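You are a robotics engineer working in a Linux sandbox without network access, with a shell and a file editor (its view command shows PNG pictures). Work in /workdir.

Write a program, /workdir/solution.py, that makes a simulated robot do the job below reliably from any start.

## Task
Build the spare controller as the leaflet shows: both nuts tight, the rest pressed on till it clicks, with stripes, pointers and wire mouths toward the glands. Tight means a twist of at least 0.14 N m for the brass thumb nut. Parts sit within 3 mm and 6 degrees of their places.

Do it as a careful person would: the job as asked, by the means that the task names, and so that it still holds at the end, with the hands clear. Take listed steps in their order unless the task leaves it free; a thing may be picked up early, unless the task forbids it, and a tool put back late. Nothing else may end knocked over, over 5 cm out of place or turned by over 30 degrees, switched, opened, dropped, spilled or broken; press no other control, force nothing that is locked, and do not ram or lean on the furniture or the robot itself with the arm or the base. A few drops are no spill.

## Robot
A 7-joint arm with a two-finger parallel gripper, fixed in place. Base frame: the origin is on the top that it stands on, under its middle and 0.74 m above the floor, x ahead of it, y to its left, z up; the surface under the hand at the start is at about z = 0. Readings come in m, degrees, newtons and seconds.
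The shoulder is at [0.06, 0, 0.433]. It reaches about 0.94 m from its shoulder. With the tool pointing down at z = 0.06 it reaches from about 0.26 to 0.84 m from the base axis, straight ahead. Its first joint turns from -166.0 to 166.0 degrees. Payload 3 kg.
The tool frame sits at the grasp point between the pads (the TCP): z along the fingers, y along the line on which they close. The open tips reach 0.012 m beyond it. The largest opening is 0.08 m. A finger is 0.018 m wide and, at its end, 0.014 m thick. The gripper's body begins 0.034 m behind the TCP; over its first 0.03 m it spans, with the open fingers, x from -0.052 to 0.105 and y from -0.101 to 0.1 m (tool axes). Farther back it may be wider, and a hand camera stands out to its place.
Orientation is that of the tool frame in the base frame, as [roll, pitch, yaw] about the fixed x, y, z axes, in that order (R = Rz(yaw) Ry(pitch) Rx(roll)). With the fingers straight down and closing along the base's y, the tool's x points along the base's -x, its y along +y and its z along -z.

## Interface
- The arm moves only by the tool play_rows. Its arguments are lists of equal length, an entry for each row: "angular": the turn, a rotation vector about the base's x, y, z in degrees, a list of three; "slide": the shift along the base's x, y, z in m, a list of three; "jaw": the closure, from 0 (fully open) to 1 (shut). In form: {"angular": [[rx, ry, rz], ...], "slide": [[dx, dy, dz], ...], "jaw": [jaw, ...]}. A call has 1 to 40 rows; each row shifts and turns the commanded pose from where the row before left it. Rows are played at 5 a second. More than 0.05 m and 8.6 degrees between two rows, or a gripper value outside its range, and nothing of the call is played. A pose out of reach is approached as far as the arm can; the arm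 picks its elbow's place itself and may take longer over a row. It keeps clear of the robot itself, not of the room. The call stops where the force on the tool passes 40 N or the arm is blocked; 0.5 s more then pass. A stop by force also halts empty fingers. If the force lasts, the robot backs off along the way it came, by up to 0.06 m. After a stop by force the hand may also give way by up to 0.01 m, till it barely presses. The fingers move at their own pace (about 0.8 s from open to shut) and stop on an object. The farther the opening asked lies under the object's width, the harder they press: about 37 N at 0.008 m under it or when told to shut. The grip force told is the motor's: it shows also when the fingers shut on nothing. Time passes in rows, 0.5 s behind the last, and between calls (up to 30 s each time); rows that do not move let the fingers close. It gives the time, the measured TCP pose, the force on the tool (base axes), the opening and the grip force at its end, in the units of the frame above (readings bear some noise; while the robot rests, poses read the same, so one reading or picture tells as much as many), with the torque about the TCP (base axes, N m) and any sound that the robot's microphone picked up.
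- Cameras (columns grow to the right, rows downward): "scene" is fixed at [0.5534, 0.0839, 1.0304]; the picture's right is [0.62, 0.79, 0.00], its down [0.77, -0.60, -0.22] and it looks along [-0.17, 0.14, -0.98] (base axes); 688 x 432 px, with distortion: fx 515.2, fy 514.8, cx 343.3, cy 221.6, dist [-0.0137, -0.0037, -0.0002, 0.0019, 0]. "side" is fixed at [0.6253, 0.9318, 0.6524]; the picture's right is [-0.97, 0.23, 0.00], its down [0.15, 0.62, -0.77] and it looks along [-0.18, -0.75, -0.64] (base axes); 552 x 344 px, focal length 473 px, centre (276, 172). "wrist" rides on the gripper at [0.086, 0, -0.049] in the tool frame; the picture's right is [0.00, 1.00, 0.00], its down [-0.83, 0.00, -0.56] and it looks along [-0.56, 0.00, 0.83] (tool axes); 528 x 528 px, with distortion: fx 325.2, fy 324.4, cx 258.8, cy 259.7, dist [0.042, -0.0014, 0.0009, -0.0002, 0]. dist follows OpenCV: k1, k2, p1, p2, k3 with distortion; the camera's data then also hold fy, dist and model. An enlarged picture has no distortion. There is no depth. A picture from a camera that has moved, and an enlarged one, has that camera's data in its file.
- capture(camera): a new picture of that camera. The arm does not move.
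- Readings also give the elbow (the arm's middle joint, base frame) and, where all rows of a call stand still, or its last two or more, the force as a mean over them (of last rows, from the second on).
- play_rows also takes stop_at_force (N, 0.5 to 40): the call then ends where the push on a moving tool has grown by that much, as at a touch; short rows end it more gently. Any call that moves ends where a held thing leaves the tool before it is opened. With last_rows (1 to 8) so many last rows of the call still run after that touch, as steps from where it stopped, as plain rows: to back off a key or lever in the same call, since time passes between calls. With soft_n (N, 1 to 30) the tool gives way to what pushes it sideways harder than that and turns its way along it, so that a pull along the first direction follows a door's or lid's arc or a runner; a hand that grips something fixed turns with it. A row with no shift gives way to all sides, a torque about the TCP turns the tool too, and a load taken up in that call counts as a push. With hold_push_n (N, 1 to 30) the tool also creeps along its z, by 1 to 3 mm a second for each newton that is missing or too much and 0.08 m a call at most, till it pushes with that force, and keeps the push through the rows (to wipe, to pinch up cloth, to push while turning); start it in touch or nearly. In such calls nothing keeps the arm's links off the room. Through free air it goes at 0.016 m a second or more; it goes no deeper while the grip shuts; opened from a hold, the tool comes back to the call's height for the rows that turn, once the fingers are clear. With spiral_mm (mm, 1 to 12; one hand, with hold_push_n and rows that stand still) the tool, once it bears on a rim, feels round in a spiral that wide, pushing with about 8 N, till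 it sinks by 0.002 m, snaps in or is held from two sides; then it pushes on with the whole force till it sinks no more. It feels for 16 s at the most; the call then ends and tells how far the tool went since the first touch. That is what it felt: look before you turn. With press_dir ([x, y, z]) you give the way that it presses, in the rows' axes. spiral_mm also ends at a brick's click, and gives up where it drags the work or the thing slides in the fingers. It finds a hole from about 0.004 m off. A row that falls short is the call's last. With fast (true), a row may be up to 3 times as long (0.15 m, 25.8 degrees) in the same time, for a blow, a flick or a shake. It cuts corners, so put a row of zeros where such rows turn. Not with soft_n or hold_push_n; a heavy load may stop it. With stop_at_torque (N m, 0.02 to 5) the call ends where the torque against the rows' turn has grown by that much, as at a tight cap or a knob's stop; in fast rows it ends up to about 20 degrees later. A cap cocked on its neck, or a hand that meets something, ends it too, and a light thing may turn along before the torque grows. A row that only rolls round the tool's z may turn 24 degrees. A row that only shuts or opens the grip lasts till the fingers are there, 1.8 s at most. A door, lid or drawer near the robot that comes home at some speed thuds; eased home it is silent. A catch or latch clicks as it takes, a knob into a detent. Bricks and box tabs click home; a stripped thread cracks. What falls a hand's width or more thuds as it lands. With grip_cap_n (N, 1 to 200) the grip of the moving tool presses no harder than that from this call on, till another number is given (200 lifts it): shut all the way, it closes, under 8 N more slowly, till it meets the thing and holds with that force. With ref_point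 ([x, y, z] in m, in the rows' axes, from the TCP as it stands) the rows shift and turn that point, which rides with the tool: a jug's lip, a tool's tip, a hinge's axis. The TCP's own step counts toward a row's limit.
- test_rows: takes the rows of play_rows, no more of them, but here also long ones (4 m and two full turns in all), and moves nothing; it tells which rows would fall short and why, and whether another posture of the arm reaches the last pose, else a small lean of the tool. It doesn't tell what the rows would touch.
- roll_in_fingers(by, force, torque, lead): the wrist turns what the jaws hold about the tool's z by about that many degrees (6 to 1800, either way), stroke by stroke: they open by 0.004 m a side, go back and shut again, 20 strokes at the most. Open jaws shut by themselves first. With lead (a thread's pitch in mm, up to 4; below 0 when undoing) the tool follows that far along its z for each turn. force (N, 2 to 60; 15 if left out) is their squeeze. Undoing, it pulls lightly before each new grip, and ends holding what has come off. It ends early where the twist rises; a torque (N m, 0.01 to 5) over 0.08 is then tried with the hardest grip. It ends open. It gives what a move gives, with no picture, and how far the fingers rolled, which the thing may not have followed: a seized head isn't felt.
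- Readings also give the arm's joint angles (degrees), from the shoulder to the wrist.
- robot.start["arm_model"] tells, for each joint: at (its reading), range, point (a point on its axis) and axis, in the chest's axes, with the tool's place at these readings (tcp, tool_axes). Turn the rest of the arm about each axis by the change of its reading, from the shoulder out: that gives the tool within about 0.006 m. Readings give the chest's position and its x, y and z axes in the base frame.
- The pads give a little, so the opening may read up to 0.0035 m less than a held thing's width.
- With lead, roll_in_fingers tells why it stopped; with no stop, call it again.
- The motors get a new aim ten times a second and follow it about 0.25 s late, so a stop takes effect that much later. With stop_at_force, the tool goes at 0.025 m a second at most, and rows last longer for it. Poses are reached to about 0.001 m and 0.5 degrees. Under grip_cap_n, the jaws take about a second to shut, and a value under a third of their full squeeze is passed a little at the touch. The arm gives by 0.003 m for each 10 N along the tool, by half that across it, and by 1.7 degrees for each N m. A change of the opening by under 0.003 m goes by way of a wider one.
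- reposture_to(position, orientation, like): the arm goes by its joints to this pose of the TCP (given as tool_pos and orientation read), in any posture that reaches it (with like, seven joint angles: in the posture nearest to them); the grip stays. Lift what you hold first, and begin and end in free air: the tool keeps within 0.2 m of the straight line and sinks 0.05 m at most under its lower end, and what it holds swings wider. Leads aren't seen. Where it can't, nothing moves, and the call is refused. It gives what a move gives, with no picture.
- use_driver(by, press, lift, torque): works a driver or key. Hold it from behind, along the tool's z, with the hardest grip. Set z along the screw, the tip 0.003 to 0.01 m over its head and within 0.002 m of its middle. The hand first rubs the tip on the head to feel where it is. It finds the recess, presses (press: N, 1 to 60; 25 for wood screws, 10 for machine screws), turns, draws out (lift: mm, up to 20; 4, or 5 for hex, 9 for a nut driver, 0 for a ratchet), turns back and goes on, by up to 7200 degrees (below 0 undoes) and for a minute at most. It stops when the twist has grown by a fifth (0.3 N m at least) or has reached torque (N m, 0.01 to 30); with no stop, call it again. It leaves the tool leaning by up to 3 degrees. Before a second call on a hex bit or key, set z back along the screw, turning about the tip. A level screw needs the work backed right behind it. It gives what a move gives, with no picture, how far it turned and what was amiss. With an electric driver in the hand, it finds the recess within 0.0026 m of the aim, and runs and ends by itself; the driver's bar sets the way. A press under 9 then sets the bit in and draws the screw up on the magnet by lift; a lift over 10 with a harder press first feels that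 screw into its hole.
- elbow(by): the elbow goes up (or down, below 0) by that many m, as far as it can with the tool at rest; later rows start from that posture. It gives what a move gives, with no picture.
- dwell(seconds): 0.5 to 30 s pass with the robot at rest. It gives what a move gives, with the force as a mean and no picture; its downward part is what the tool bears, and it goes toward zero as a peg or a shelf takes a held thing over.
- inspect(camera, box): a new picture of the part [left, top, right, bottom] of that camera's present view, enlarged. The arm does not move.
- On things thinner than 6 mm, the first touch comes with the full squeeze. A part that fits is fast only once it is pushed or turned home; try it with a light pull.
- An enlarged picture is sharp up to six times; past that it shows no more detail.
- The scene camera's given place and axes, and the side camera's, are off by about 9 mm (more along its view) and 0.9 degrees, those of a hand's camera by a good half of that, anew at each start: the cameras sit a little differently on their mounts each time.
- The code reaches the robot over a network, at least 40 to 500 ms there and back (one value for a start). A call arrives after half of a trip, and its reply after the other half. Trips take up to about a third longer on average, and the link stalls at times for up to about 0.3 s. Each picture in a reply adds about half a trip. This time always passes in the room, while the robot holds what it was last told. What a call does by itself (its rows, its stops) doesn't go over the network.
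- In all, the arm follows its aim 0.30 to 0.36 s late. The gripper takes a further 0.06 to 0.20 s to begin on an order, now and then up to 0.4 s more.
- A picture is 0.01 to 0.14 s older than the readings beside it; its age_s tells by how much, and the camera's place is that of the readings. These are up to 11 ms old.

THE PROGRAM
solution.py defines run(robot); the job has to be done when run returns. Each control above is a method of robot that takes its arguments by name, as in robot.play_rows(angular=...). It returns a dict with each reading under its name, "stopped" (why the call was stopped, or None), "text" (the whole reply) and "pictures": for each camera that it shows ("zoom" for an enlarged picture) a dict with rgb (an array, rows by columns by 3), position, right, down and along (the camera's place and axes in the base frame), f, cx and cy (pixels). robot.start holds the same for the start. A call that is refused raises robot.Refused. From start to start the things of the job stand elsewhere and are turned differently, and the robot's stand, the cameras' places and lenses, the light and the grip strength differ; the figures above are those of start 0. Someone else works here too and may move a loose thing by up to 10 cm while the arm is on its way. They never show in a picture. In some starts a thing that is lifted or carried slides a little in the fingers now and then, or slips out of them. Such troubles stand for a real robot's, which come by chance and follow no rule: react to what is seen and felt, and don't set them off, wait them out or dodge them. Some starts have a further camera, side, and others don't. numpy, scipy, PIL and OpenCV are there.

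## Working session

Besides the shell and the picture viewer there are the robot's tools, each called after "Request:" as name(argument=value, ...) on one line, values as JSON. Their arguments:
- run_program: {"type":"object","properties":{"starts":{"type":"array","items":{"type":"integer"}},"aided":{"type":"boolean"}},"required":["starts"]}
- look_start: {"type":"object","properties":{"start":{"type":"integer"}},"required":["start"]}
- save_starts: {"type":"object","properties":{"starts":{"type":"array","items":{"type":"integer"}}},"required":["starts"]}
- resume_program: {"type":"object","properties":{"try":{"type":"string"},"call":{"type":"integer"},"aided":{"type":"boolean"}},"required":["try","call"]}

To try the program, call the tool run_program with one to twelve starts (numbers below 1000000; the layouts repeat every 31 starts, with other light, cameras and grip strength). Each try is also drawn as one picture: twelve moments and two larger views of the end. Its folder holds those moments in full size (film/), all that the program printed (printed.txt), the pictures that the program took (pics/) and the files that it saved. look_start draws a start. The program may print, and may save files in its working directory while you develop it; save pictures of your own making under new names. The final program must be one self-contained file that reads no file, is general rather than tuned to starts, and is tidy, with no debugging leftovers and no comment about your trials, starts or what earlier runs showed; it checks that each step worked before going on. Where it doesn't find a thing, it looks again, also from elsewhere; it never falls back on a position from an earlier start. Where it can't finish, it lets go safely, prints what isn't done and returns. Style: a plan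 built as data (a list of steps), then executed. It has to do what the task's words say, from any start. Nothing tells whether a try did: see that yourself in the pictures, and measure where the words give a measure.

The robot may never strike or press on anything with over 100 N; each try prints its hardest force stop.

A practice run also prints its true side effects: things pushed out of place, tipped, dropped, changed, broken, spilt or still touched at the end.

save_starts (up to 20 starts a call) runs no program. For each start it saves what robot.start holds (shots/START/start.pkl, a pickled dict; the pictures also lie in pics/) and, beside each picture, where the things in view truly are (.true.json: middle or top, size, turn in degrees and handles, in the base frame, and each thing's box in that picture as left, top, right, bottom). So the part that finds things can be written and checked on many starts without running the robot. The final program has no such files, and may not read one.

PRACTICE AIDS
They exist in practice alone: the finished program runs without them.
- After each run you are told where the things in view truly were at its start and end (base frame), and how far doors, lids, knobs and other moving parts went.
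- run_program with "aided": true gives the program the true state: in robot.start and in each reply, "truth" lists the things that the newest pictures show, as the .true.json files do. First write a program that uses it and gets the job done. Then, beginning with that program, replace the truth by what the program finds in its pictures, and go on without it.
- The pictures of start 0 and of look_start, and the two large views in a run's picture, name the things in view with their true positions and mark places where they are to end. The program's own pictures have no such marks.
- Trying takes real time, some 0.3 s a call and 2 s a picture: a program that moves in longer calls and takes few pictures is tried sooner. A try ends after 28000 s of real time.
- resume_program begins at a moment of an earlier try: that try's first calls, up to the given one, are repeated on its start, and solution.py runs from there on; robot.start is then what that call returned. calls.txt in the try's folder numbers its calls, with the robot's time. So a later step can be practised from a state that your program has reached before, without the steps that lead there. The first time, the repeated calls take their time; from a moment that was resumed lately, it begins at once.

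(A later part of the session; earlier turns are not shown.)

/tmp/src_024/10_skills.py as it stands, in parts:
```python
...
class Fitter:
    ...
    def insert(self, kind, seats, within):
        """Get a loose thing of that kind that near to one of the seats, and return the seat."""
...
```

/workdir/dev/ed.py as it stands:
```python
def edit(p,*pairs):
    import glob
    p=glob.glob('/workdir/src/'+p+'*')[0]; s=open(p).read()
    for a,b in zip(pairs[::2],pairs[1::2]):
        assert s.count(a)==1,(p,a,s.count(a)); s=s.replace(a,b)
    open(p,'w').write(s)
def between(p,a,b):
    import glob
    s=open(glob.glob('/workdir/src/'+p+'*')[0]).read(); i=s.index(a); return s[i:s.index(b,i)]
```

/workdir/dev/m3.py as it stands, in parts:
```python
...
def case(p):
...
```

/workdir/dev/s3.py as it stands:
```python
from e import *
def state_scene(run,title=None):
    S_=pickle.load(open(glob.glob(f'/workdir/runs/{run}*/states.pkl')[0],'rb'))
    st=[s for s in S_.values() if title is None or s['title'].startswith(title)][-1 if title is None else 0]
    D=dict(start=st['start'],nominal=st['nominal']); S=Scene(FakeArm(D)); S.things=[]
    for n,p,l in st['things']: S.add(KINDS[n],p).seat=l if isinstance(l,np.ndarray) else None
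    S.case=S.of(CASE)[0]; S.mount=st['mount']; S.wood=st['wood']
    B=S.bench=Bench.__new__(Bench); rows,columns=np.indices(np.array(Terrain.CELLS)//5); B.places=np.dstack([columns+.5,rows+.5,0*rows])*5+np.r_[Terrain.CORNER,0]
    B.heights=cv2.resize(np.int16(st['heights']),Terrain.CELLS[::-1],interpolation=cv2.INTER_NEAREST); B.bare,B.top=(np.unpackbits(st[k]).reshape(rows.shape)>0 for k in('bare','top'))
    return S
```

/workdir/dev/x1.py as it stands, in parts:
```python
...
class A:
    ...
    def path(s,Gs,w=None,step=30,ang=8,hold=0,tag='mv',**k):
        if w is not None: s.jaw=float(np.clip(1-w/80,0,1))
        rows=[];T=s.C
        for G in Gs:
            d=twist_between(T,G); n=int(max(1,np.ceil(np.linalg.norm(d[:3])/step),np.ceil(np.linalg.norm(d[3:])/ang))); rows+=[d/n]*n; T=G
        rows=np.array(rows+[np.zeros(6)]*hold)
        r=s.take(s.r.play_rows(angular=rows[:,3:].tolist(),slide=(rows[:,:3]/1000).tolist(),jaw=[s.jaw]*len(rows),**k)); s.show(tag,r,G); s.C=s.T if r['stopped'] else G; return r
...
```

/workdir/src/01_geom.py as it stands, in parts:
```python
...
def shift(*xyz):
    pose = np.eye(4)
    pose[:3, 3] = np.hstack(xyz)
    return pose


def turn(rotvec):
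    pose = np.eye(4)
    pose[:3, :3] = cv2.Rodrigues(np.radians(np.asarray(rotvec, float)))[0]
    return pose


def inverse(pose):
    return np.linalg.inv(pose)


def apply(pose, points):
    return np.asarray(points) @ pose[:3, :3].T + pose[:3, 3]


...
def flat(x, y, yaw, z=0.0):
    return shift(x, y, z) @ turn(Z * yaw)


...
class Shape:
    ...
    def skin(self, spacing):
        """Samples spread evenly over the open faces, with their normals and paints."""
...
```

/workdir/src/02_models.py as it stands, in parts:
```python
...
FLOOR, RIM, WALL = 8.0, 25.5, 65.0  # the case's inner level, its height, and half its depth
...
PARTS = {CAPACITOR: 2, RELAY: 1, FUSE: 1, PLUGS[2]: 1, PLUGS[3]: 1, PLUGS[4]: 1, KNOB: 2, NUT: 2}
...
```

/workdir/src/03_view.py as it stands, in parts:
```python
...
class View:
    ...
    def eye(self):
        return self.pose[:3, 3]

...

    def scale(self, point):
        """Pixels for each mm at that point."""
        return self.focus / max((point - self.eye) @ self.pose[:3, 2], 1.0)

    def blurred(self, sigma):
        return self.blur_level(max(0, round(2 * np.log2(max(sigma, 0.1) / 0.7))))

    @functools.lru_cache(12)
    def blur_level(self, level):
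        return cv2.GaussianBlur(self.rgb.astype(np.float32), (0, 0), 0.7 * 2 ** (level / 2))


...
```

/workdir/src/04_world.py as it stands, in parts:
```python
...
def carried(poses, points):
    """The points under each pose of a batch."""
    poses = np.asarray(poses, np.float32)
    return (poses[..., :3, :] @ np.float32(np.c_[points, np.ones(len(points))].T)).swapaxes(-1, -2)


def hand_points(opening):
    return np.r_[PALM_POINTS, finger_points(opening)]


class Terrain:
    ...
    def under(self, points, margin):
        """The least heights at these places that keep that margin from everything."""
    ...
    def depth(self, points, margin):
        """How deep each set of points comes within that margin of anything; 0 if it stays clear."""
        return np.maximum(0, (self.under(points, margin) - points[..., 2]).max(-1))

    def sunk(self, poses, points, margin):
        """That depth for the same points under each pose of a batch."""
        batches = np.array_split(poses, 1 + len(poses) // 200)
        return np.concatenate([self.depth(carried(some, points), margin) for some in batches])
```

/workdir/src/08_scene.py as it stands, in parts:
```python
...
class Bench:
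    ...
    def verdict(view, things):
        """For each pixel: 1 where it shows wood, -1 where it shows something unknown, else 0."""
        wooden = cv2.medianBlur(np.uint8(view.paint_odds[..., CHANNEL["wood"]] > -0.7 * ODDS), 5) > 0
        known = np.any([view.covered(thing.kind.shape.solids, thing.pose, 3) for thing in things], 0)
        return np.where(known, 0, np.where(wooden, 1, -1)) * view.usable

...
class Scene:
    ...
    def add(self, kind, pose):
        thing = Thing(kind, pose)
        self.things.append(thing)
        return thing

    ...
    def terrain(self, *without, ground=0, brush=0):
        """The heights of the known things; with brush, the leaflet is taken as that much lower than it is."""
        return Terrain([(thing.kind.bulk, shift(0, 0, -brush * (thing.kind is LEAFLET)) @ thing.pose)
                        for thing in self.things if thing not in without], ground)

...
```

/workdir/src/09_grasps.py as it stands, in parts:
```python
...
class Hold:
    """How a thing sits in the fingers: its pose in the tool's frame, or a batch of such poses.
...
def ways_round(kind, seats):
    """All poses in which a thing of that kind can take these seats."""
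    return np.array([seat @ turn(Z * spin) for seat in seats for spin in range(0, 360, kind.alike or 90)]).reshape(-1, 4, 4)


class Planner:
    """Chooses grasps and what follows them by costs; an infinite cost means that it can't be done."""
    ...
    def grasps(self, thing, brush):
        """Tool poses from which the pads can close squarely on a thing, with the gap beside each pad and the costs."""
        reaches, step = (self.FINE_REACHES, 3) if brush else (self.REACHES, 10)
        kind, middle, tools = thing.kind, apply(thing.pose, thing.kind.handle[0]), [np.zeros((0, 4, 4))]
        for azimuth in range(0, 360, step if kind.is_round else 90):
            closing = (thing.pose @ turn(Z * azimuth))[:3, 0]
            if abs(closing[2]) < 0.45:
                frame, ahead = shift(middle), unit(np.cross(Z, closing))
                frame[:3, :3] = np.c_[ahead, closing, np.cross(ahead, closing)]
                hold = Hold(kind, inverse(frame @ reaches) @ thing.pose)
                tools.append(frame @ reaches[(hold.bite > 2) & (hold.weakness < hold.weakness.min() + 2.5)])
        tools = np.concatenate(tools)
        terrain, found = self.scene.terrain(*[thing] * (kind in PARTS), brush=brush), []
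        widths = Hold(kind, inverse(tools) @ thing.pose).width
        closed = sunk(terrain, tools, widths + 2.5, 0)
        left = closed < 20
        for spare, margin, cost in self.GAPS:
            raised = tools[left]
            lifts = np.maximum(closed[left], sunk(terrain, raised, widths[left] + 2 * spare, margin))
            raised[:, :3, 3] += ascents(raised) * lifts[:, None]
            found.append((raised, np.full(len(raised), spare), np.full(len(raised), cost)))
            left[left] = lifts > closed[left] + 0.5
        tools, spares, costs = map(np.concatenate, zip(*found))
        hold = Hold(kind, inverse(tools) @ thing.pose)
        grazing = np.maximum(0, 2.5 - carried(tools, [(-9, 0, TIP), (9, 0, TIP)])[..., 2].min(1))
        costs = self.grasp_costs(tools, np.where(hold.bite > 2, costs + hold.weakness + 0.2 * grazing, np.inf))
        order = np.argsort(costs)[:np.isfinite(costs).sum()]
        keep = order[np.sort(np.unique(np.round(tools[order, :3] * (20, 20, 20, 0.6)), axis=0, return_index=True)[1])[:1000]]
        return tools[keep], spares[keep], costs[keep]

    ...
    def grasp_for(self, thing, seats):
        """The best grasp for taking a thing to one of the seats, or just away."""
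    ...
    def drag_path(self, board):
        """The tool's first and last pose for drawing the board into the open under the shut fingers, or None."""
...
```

```bash
cd /workdir; grep -n "def touches" -A22 keep/src_037/09_grasps.py; grep -n "grasp thumb nut \[ 157" -A24 runs/032_start109/full.txt | cut -c1-200 | head -50; cat dev/x1.py dev/tools.py | head -90
```

```text
274:    def touches(self, thing):
275-        """Poses in which the shut fingers bear on a thing from above, and their costs."""
276-        if thing.kind is BOARD:
277-            middle = thing.centre
278-            spots = apply(thing.pose, [(x, y, 2) for x in range(-72, 73, 18) for y in range(-42, 43, 14)])
279-        else:
280-            skin = apply(thing.pose, thing.kind.shape.skin(2.5).points)
281-            middle = skin[skin[:, 2] > skin[:, 2].max() - 1].mean(0)
282-            spots = np.r_[[middle], ring(middle, 8), ring(middle, 16)]
283-        tools = np.concatenate([shift(spot) @ self.TOUCHES for spot in spots])
284-        costs = 6 * np.linalg.norm(spots - middle, axis=1).repeat(len(self.TOUCHES)) / thing.kind.shape.radius
285-        free = sunk(Terrain([(thing.kind.bulk, thing.pose)]), above(tools, 2.5), 0, 1) < 0.5
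286-        return tools[free], costs[free]
287-
288-    def drag_path(self, thing):
289-        """The tool's first and last pose for drawing a thing into the open under the shut fingers, or None."""
290-        scene, stages = self.scene, np.arange(5) * (16 if thing.kind is BOARD else 7)
291-        terrain, crowded = scene.terrain(thing), scene.terrain(thing, ground=scene.bench.heights)
292-        skin = apply(thing.pose, painted_skin(thing.kind.shape, 400).points)
293-
294-        def narrowness(way):
295-            remoteness = abs(np.linalg.norm(thing.centre + stages[-1] * way) - 520) / 30
296-            return remoteness + sum(crowded.under(skin + by * way, 7 * n // 2).mean() for n, by in enumerate(stages))
3:>> grasp thumb nut [ 157. -413.    9.] inf False
4-1 464 pick/go 32  [246.7 -87.9  83.4] t15 F[-0.2, 0.5, -0.7] w25.5  ## J[-107, -59, 122, 165, 97, 60, -56] T[-0.01, 0.01, 0.0] g0.1
5-2 469 pick/go reposture_to  [247.1 -88.3  83.2] t15 F[-0.8, -0.7, 0.4] w25.5  ## J[-15, 22, 3, 170, 45, 3, -32] T[0.0, -0.01, -0.02] g0.0
6-3 470 pick 1 {'grip_cap_n': 200} [247.1 -88.2  83.1] t15 F[0.0, -0.2, 0.3] w30.6  ## J[-15, 22, 3, 170, 45, 3, -32] T[0.02, -0.03, 0.01] g0.0
7->> confirm thumb nut [-0.   0.3  0.   0.  -0.  -0.1] 0.38 2.09 err [-0.8  0.1 -0.9] yaw 0 tilt 0/0
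8-5 475 pick/come_down 9 {'stop_at_force': 5} [247.4 -88.2  52.6] t15 F[-0.1, -0.2, -0.6] w30.6  ## J[-24, 31, 11, 166, 46, -4, -35] T[-0.02, 0.01, 0.01] g0.0
9->> settled [ 0.06 -0.16 -0.34  0.09 -0.04  0.18]
10-6 479 pick 17 {'stop_at_force': 4} [247.2 -88.2  23.3] t15 F[0.1, 0.4, -0.4] w30.6  ## J[-30, 40, 14, 163, 44, -10, -36] T[-0.01, -0.04, 0.0] g0.1
11-7 480 pick 1 {'grip_cap_n': 200} [247.1 -88.2  23.3] t15 F[0.3, -0.3, -0.1] w18.1  ## J[-30, 40, 14, 163, 44, -10, -35] T[-0.01, -0.01, 0.0] g33.1
12-8 482 pick 3  [247.5 -88.4  35.3] t15 F[0.5, 0.0, -0.5] w18.1  ## J[-28, 36, 13, 164, 45, -8, -35] T[0.02, -0.02, -0.04] g32.9
13-9 484 pick 4  [248.1 -88.7  83.6] t15 F[0.8, -0.4, 0.0] w18.1  ## J[-15, 22, 2, 170, 44, 4, -31] T[0.03, 0.0, 0.02] g33.3
14->> move seat
15-10 487 go 9  [ 269.6 -287.4  102.7] t15 F[0.5, 0.5, -0.7] w18.1  ## J[-20, 25, -26, 150, 29, 25, -24] T[-0.01, -0.02, 0.0] g33.8
16-11 489 go reposture_to  [ 267.9 -286.1  101.6] t15 F[-0.3, -0.2, 0.0] w18.1  ## J[-53, 22, -1, 151, -1, 22, -3] T[0.01, 0.04, -0.01] g33.0
17->> hold thumb nut moved [ 1.4 -0.1 -1.6 -0.  -0.9 -0. ] 0.34 lean 16 err [-1.3  0.9  1.3] yaw 0 tilt 1/0
18->> move seat
19-13 493 enter/come_down 13 {'stop_at_force': 5} [ 269.9 -287.    55.6] t16 F[0.4, 0.6, -0.6] w18.1  ## J[-52, 31, -1, 147, -1, 17, -3] T[0.01, 0.02, 0.01] g32.9
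20->> settled [ 0.65 -0.47  0.12 -0.01 -0.18  0.03]
21-14 496 enter 18 {'stop_at_force': 4} [ 269.6 -286.5   46.5] t16 F[0.3, 1.2, -0.1] w18.1 stopped in row 11: the force on the tool changed by as much as was asked; the commanded pose now lies on the 
22-15 503 enter 3 {'hold_push_n': 10, 'spiral_mm': 4, 'press_dir': [0, 0, -1]} [ 269.6 -286.5   46.4] t15 F[0.7, 1.4, 1.7] w18.1 the tool went since the first touch: [0.0, 0.0, -0.0001] | stopped in r
23->> enter thumb nut True [ 0.3  0.   6.4 -0.2 -0.2  0.3]
24-16 505 let_go 1 {'grip_cap_n': 200} [ 269.6 -286.5   46.3] t15 F[-0.5, 0.0, 0.4] w26.8  ## J[-52, 33, -1, 147, -1, 16, -3] T[0.02, 0.0, -0.02] g0.0
25-17 507 let_go 7  [ 269.6 -286.3   70. ] t16 F[0.3, 0.1, -1.1] w26.8  ## J[-52, 28, -1, 149, 0, 18, -3] T[-0.01, -0.01, -0.01] g0.0
26-18 508 let_go 3  [ 270.4 -286.8  105.8] t15 F[0.4, -0.9, -0.2] w26.8  ## J[-52, 21, -2, 151, 0, 23, -3] T[0.02, 0.02, -0.01] g0.0
27-19 515 screw/go 26  [ 269.1 -286.8  100.9] t0 F[0.5, 0.2, 0.4] w26.8  ## J[-73, 24, 6, 154, -58, 3, -117] T[0.03, -0.03, -0.01] g0.2
--
57:>> grasp thumb nut [ 157. -413.    9.] inf False
58-49 610 drag/go 12  [ 152.7 -414.7   90.7] t0 F[-0.4, -0.5, 0.1] w30.0  ## J[-76, 28, -1, 147, 4, 5, -170] T[0.01, 0.01, 0.0] g0.1
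59->> confirm thumb nut [-0.3 -0.4  0.   0.  -0.   0.3] 0.45 1.82 err [-0.1 -0.2 -0.8] yaw 0 tilt 0/0
60-51 612 drag 1 {'grip_cap_n': 200} [ 152.4 -414.8   89.6] t0 F[-0.6, 0.8, 0.2] w0.1  ## J[-76, 28, -1, 147, 4, 5, -170] T[0.0, -0.02, 0.0] g25.6
61-52 615 drag/come_down 14 {'stop_at_force': 5} [ 153.1 -415.7   38.2] t0 F[0.1, -0.4, 0.2] w0.1  ## J[-77, 38, 0, 142, 2, -1, -169] T[0.01, 0.01, 0.0] g25.4
62-53 617 come_down/settle 2  [ 153.3 -414.8   39.2] t0 F[0.2, 0.0, 0.3] w0.1  ## J[-77, 38, 0, 143, 2, -1, -169] T[0.0, -0.01, -0.02] g25.8
63->> settled [-0.   -0.01  0.25 -0.    0.1   0.  ]
64-54 620 drag 14 {'stop_at_force': 3} [ 153.3 -414.2   31.1] t0 F[0.0, -0.5, -0.1] w0.1 stopped in row 11: the force on the tool changed by as much as was asked; the commanded pose now lies on the ro
65-55 624 drag 15 {'hold_push_n': 4, 'stop_at_force': 15} [ 130.3 -427.4   31.2] t0 F[1.8, 1.4, 4.8] w0.1  ## J[-81, 40, 0, 141, 0, 0, -171] T[0.05, -0.03, 0.02] g25.7
66-56 626 drag 10  [ 129.  -428.2   89.2] t0 F[0.2, -1.2, -0.5] w0.1  ## J[-81, 29, 0, 145, -1, 6, -170] T[-0.01, 0.04, 0.02] g25.6
67-57 628 study/go 4  [ 129.4 -426.7  156.4] t0 F[0.0, 0.6, -0.8] w0.1  ## J[-82, 16, 1, 149, -1, 15, -170] T[0.02, 0.01, 0.05] g25.8
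68-58 630 study/go 5  [ 232.  -402.7  171.1] t0 F[-0.9, -0.1, -0.9] w0.1  ## J[-71, 14, 3, 149, -3, 18, -155] T[-0.01, -0.02, 0.03] g25.7
69-60 634 study/go 8  [  31.2 -404.6  165.9] t20 F[-0.4, 0.0, 0.1] w0.1  ## J[-91, 16, -4, 142, 14, 42, -168] T[0.02, 0.0, 0.0] g25.4
70-62 638 study/go 16  [ 201.9 -351.4  168.7] t0 F[0.2, -0.6, 0.1] w0.1  ## J[-52, 9, -13, 159, 10, 13, -45] T[0.0, 0.01, -0.02] g25.1
71->> study brass [ 134. -426.    9.] thumb nut [ 134. -426.    9.] t0 err [-0.3 -0.5 -0.9] yaw 0 tilt 0/0 like 1.54 sup 0.39
72->> grasp thumb nut [ 134. -426.    9.] 1.4 lean 0 w 19 bite 7.3 spare 6.0 
73-64 645 pick/go 7  [ 136.2 -425.5   81. ] t0 F[0.1, 0.1, 0.3] w0.1  ## J[-77, 30, -1, 145, 9, 5, -85] T[0.0, 0.01, 0.03] g25.5
74-65 647 pick 1 {'grip_cap_n': 200} [ 136.2 -425.5   81. ] t0 F[-0.3, 0.5, 0.3] w31.0  ## J[-77, 30, -1, 145, 9, 5, -85] T[-0.03, 0.0, -0.01] g0.1
75->> confirm thumb nut [ 0.   0.   0.  -0.   0.  -0.4] 0.44 2.05 err [-0.3 -0.5 -0.9] yaw 0 tilt 0/0
76-67 650 pick/come_down 9 {'stop_at_force': 5} [ 134.7 -426.    51.4] t0 F[0.0, -0.6, 0.9] w31.0  ## J[-78, 36, 0, 142, 9, 2, -85] T[0.0, 0.03, 0.02] g0.0
77-68 652 come_down/settle 2  [ 135.9 -426.1   52.2] t0 F[-0.1, 0.5, -0.3] w31.0  ## J[-78, 36, 0, 142, 9, 2, -85] T[0.0, -0.02, 0.0] g0.1
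78-69 653 come_down/settle 2  [ 137.4 -427.    53.1] t0 F[-0.1, -0.1, 0.5] w31.0  ## J[-77, 36, -1, 142, 9, 2, -85] T[0.01, -0.02, 0.0] g0.0
79->> settled [ 0.68 -0.44 -0.03  0.11  0.2   0.05]
80-70 657 pick 17 {'stop_at_force': 4} [ 137.3 -427.    23.1] t0 F[-0.7, 0.0, 0.6] w31.0  ## J[-78, 41, 0, 140, 9, -1, -85] T[0.01, -0.03, 0.0] g0.1
import pickle,time
np.set_printoptions(precision=2,suppress=True,linewidth=200)
DOWN=turn(Y*180)
class Kin:
    def __init__(s,m):
        s.q0=np.array(m['at']); s.lo,s.hi=np.array(m['range']).T
        s.pt=np.array(m['point'])*1000+[0,0,433]; s.ax=unit(np.array(m['axis']))
        s.T=shift(np.array(m['tcp'])*1000+[0,0,433]); s.T[:3,:3]=Rotation.from_matrix(np.array(m['tool_axes']).T).as_matrix()
    def fk(s,q):
        T=np.eye(4);P=[];Ax=[]
        for i in range(7):
            P.append(apply(T,s.pt[i]));Ax.append(T[:3,:3]@s.ax[i])
            T=T@shift(s.pt[i])@turn(s.ax[i]*(q[i]-s.q0[i]))@shift(-s.pt[i])
        return T@s.T,np.array(P),np.array(Ax)
    def ik(s,G):
        best=None
        for q7 in (-160,-45,70):
          q=np.array([heading(G[:3,3]),20,0,120,0,45,q7],float)
          for it in range(60):
            T,P,Ax=s.fk(q); e=twist_between(T,G)*([.001]*3+[.3/57.3]*3)
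            J=np.vstack([np.cross(Ax,T[:3,3]-P).T/1000,0.3*Ax.T]); Ji=J.T@np.linalg.inv(J@J.T+1e-4*np.eye(6))
            g=np.zeros(7);g[2]=-0.3*np.radians(q[2]); dq=Ji@e+(np.eye(7)-Ji@J)@g
            q=np.clip(q+np.degrees(dq)*min(1,0.4/max(1e-9,abs(dq).max())),s.lo+3,s.hi-3)
          c=np.linalg.norm(e)*1000+abs(q[2])*0.01+abs(q[4])*0.01
          if best is None or c<best[0]: best=(c,q)
        return best[1]
AM={'at': [30.2, 3.24, 0.91, 134.49, -0.08, 42.27, 31.18], 'range': [[-164.0, 164.0], [-99.0, 99.0], [-164.0, 164.0], [6.0, 174.0], [-164.0, 164.0], [-33.0, 179.0], [-209.0, 119.0]], 'point': [[0.06, 0.0, 0.0], [0.06, 0.0, 0.0], [0.0755, 0.009, 0.3155], [0.146, 0.0515, 0.3109], [0.4193, 0.2167, 0.0822], [0.4193, 0.2167, 0.0822], [0.4946, 0.2622, -0.0248]], 'axis': [[0.0, 0.0, 1.0], [-0.503, 0.8643, 0.0], [0.0489, 0.0285, 0.9984], [-0.5166, 0.8562, 0.0009], [0.5755, 0.348, -0.74], [-0.5175, 0.8557, 0.0], [0.0, 0.0, -1.0]], 'tcp': [0.4946, 0.2622, -0.1248], 'tool_axes': [[-1.0, 0.0003, 0.0], [0.0003, 1.0, 0.0], [0.0, 0.0, -1.0]]}
class A:
    def __init__(s,robot):
        s.r=robot; s.take(robot.start); s.jaw=1-robot.start['gripper_width']/0.08; s.C=s.T; s.log=[]; s.k=Kin(AM)
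    def take(s,r):
        if 'tool_pos' in r:
            s.last=r; s.T=shift(np.array(r['tool_pos'])*1000); s.T[:3,:3]=Rotation.from_euler('xyz',r['orientation'],degrees=True).as_matrix()
        return r
    def show(s,tag,r,G=None):
        extra=[l for l in r['text'].split('\n') if l.split(':')[0] not in('t','tool_pos','orientation','contact_force','ft_torque','gripper_width','grasp_force','joint angles','elbow','chest position','chest axes','stops so far',"joints allow a turn about the tool's z of")]
        print(tag,r['t'],s.T[:3,3],'' if G is None else twist_between(G,s.T).round(1),'F',r['contact_force'],r['ft_torque'],'w',r['gripper_width'],r['grasp_force'],extra or '')
    def path(s,Gs,w=None,step=30,ang=8,hold=0,tag='mv',**k):
        if w is not None: s.jaw=float(np.clip(1-w/80,0,1))
        rows=[];T=s.C
        for G in Gs:
            d=twist_between(T,G); n=int(max(1,np.ceil(np.linalg.norm(d[:3])/step),np.ceil(np.linalg.norm(d[3:])/ang))); rows+=[d/n]*n; T=G
        rows=np.array(rows+[np.zeros(6)]*hold)
        r=s.take(s.r.play_rows(angular=rows[:,3:].tolist(),slide=(rows[:,:3]/1000).tolist(),jaw=[s.jaw]*len(rows),**k)); s.show(tag,r,G); s.C=s.T if r['stopped'] else G; return r
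    def move(s,G,**k): return s.path([G],**k)
    def by(s,*d,**k): return s.path([shift(*d)@s.C],**k)
    def grip(s,w,n=1,**k):
        s.jaw=float(np.clip(1-w/80,0,1)); r=s.take(s.r.play_rows(angular=[[0,0,0]]*n,slide=[[0,0,0]]*n,jaw=[s.jaw]*n,**k)); s.show('grip',r); return r
    def go(s,G):
        q=s.k.ik(G); r=s.take(s.r.reposture_to(position=(G[:3,3]/1000).tolist(),orientation=Rotation.from_matrix(G[:3,:3]).as_euler('xyz',degrees=True).tolist(),like=q.tolist())); s.show('go',r,G); s.C=G
    def pic(s,tag,box=None,camera='wrist'):
        r=s.r.capture(camera=camera) if box is None else s.r.inspect(camera=camera,box=box)
        p=list(r['pictures'].values())[0]
        s.log.append(dict(tag=tag,pic=p,p=s.T[:3,3]/1000,R=s.T[:3,:3].copy(),w=s.last['gripper_width'],truth=r.get('truth')))
        pickle.dump(s.log,open('log.pkl','wb'))
        for t in r.get('truth') or []:
            if 'centre' in t and np.linalg.norm(np.array(t['centre'])*1000-s.T[:3,3])<35: print('   ',tag,t['name'],apply(inverse(s.T),np.array(t['centre'])*1000),t['centre'],t['yaw'],t['tilt'])
    def hand(s,tag): s.pic(tag,[160,290,360,490])
    def side(s,tag,half=45):
        c=s.r.start['pictures']['side'] if 'side' in s.r.start['pictures'] else None
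        P=np.array([0.6253, 0.9318, 0.6524])*1000; R=np.array([[-0.9727,0.2322,0],[0.149,0.624,-0.767],[-0.1781,-0.7461,-0.6416]])
        d=R@(s.T[:3,3]-P); u=276+472.6*d[0]/d[2]; v=172+472.6*d[1]/d[2]; h=472.6*half/d[2]
        s.pic(tag,[int(u-h),int(v-h),int(u+h),int(v+h)],'side')
CASE=flat(548.05,215.68,-134.92)
def at(x,y,z,yaw,tilt=0): return flat(x,y,yaw,z)@turn(Y*tilt)@DOWN
import sys,glob,pickle,os
sys.path.insert(0,'/workdir/dev')
from mont import mont
def use(g,*pats):
    for f in sorted(glob.glob('/workdir/src/*.py')):
        if not pats or os.path.basename(f)[:2] in pats: exec(compile(open(f).read(),f,'exec'),g)
use(globals(),'01','02','03')
np.set_printoptions(precision=2,suppress=True,linewidth=200)
def load(r):
    f=sorted(glob.glob(f'/workdir/runs/{r}/log.pkl')+glob.glob(f'/workdir/runs/{r}*/log.pkl'),key=len)[0]; D=pickle.load(open(f,'rb'))
    if D['log'] and 'rgb' not in D['log'][0]['pic']:
        P=sorted((p for p in glob.glob(os.path.dirname(f)+'/pics/*.png') if not os.path.basename(p).startswith('000_')),key=lambda p:int(os.path.basename(p).split('_')[0]))
        for l,p in zip(D['log'],P[-len(D['log']):]): l['file']=p
    return D
def pic_of(l):
    p=dict(l['pic']); p['rgb']=cv2.imdecode(p['rgb'],1) if 'rgb' in p else cv2.imread(l['file'])[:,:,::-1].copy(); return p
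def draw(view,items,zoom=1,crop=None):
    im=cv2.resize(view.rgb[:,:,::-1],None,fx=zoom,fy=zoom,interpolation=cv2.INTER_CUBIC).copy()
    for shape,pose in items:
        p,s,a,_=shape.edges_seen(apply(inverse(pose),view.eye))
        for u in (view.project(apply(pose,p))+.5)*zoom-.5:
            if abs(u).max()<5000: cv2.circle(im,tuple(int(round(x*8)) for x in u),4,(255,0,255),-1,cv2.LINE_AA,3)
    if crop:
        shape,pose=items[0]; c=(view.project(apply(pose,shape.middle))*zoom).astype(int); r=int(shape.radius*crop*view.scale(pose[:3,3])*zoom)
        im=cv2.getRectSubPix(im,(2*r,2*r),(float(c[0]),float(c[1])))
```

Request:
run_program(starts=[146], aided=true)

```text
start 146: the program ran to its end; ended at 520 s after 247 calls; force stops 0; side effects: none; picture: runs/047_start146/film.png
truly, at the start (base frame, m): circuit board middle [-0.007, 0.339, 0.013], turned -23.0 degrees; capacitor middle [0.388, 0.427, 0.011], turned -157.0 degrees; capacitor middle [0.253, 0.285, 0.029], turned -106.0 degrees; relay middle [0.643, 0.193, 0.009], turned 79.0 degrees; blade fuse middle [0.332, 0.347, 0.012], turned 174.0 degrees; two-way terminal plug middle [0.689, 0.189, 0.012], turned 18.0 degrees; three-way terminal plug middle [0.482, 0.351, 0.009], turned 7.0 degrees; four-way terminal plug middle [0.376, 0.18, 0.012], turned 99.0 degrees; control knob middle [0.298, 0.447, 0.009], turned -41.0 degrees; control knob middle [0.178, 0.436, 0.009], turned 113.0 degrees; brass thumb nut middle [0.366, 0.128, 0.01], turned 153.0 degrees; brass thumb nut middle [0.348, 0.059, 0.01], turned 175.0 degrees; long parts holder middle [0.535, 0.322, 0.007], turned 3.0 degrees; short parts holder middle [0.5, 0.4, 0.007], turned 0.0 degrees
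truly, at the end (base frame, m): circuit board middle [0.26, 0.335, 0.029], turned 1.0 degrees; capacitor middle [0.388, 0.427, 0.011], turned -157.0 degrees; capacitor middle [0.5, 0.4, 0.028], turned -180.0 degrees; relay middle [0.643, 0.193, 0.009], turned 79.0 degrees; blade fuse middle [0.474, 0.194, 0.004], turned 120.0 degrees; two-way terminal plug middle [0.689, 0.189, 0.012], turned 18.0 degrees; three-way terminal plug middle [0.482, 0.351, 0.009], turned 7.0 degrees; four-way terminal plug middle [0.376, 0.18, 0.012], turned 99.0 degrees; control knob middle [0.298, 0.447, 0.009], turned -41.0 degrees; control knob middle [0.178, 0.436, 0.009], turned 113.0 degrees; brass thumb nut middle [0.332, 0.321, 0.032], turned -179.0 degrees; brass thumb nut middle [0.348, 0.059, 0.01], turned 175.0 degrees; short parts holder middle [0.5, 0.4, 0.007], turned 0.0 degrees; long parts holder middle [0.535, 0.322, 0.007], turned 3.0 degrees; leaflet middle [0.21, 0.585, 0.133], turned 3.0 degrees; impeller middle [0.77, 0.315, 0.009], turned 32.0 degrees
[115 228] stock lacking [] 470 MB
[194 387] REFUSED reposture_to it found no way there; nothing moved
[247 520] TIME LIMIT
[247 520] end 79 pictures 453 s real 34 s cpu 490 MB
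```

```bash
cd /workdir; python3 - <<'E'
import sys; sys.path.insert(0,'/workdir/dev')
from ed import *
edit('03','lru_cache(12)','lru_cache(4)')
edit('08','return np.where(known, 0, np.where(wooden, 1, -1)) * view.usable','return np.int8(np.where(known, 0, np.where(wooden, 1, -1)) * view.usable)')
edit('04','''        batches = np.array_split(poses, 1 + len(poses) // 200)
        return np.concatenate([self.depth(carried(some, points), margin) for some in batches])''','''        return piecemeal(lambda some: self.depth(carried(some, points), margin), poses)''',
'''def hand_points(''','''def piecemeal(function, batch):
    """A function's results for a large batch, worked out in pieces to spare memory."""
    return np.concatenate([function(piece) for piece in np.array_split(batch, 1 + len(batch) // 200)])


def hand_points(''')
edit('09','''        kind, middle, tools = thing.kind, apply(thing.pose, thing.kind.handle[0]), [np.zeros((0, 4, 4))]
''','''        kind, middle, tools = thing.kind, apply(thing.pose, thing.kind.handle[0]), [np.zeros((0, 4, 4))]

        def weakness(some):
            held = Hold(kind, inverse(some) @ thing.pose)
            return np.where(held.bite > 2, held.weakness, np.inf)

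''','''        widths = Hold(kind, inverse(tools) @ thing.pose).width
''','''        widths = piecemeal(lambda some: Hold(kind, inverse(some) @ thing.pose).width, tools)
''','''        hold = Hold(kind, inverse(tools) @ thing.pose)
        grazing''','''        grazing''','np.where(hold.bite > 2, costs + hold.weakness + 0.2 * grazing, np.inf))','costs + piecemeal(weakness, tools) + 0.2 * grazing)')
E
export OMP_NUM_THREADS=1; python3 dev/replay.py 047 -t | tail -8;  python3 dev/replay.py 047 | tail -2
```

```text
judge_paints live 89 93 peak 105 anon 171 max 230
judge_paints live 94 98 peak 111 anon 178 max 238
judge_paints live 109 113 peak 126 anon 177 max 253
find_leaflet live 143 146 peak 165 anon 227 max 295
peaks live 150 150 peak 177 anon 215 max 303
peaks live 167 167 peak 193 anon 248 max 321
tape
{'route': (4, 78), 'wood_hue': (40, 8), 'judge_paints': (28, 21), 'peaks': (27, 178), 'find_flat': (14, 146), 'find_leaflet': (22, 143), '__init__': (24, 180), 'calibrate': (11, 142), 'find_part': (18, 175), 'square_grasp': (29, 78), 'rough_grasp': (21, 79), 'next_move': (26, 79), 'fit_hold': (6, 79), 'drag_path': (28, 78), 'resting_place': (22, 74), 'fit_seated': (7, 80), 'stroke': (7, 70)} 271 336 44.525280475616455
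tape
{'route': (0, 0), 'wood_hue': (0, 0), 'judge_paints': (0, 0), 'peaks': (0, 0), 'find_flat': (0, 0), 'find_leaflet': (0, 0), '__init__': (0, 0), 'calibrate': (0, 0), 'find_part': (0, 0), 'square_grasp': (0, 0), 'rough_grasp': (0, 0), 'next_move': (0, 0), 'fit_hold': (0, 0), 'drag_path': (0, 0), 'resting_place': (0, 0), 'fit_seated': (0, 0), 'stroke': (0, 0)} 231 333 27.05597734451294
```

```bash
cd /workdir; cat > dev/mc.py <<'E'
from s3 import *
import collections,resource
S=state_scene('047','board'); S.things=[t for t in S.things if t.kind not in PARTS]; Pn=Planner(S); rng=np.random.default_rng(int(sys.argv[1])); C=collections.Counter(); T=S.terrain(); t0=time.time()
while time.time()-t0<240:
    kind=list(PARTS)[rng.integers(len(PARTS))]; inside=rng.random()<.6
    xy=rng.uniform(-1,1,2)*((90,60) if inside else (140,110)); g=FLOOR if inside else 0
    R=turn(X*90*rng.choice([-1,1])) if len(kind.pins) else np.eye(4)
    p=S.case.pose@flat(*xy,rng.uniform(0,360))@R@shift(-kind.centre); p[2,3]+=g-apply(p,kind.shape.corners)[:,2].min()
    if T.under(apply(p,kind.shape.skin(2.5).points),1).max()>g+1.5: continue
    t=S.add(kind,p); gr=Pn.grasp_for(t,ways_round(kind,()))
    r='none' if gr.cost==np.inf else 'rough' if gr.hold.rough else 'square'
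    if r=='none':
        path=Pn.drag_path(t)
        if path:
            t.pose=shift(path[1][:3,3]-path[0][:3,3])@p; free=T.under(apply(t.pose,kind.shape.skin(2.5).points),0).max()<g+1.5
            r='drag '+('free' if free else 'blocked')
        print(kind.name,xy.round(),r,flush=True)
    C[inside,r]+=1; S.things.remove(t)
print(C,resource.getrusage(0).ru_maxrss//1000)
E
export OMP_NUM_THREADS=1; cd dev; python3 mc.py 1 > /tmp/m1 & python3 mc.py 2 >/tmp/m2; wait; cat /tmp/m1 /tmp/m2
```

```text
fuse [-127.  -95.] drag free
knob [-75. -75.] drag free
Counter({(True, 'square'): 425, (False, 'square'): 298, (False, 'rough'): 87, (True, 'rough'): 56, (False, 'drag free'): 2}) 166
thumb nut [ 61. -75.] drag free
Counter({(True, 'square'): 418, (False, 'square'): 283, (False, 'rough'): 85, (True, 'rough'): 50, (False, 'drag free'): 1}) 166
```

```bash
cd /workdir; ./mk; awk 'length>130' solution.py | wc -l; mkdir -p keep/src_048; cp src/* keep/src_048/; cp solution.py keep/solution_048.py; tail -3 solution.py
```

```text
0
    left = list(itertools.dropwhile(job.perform, PLAN))
    job.withdraw()
    print("Not done: " + "; ".join(step.title for step in left) if left else "The controller is built.")
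```

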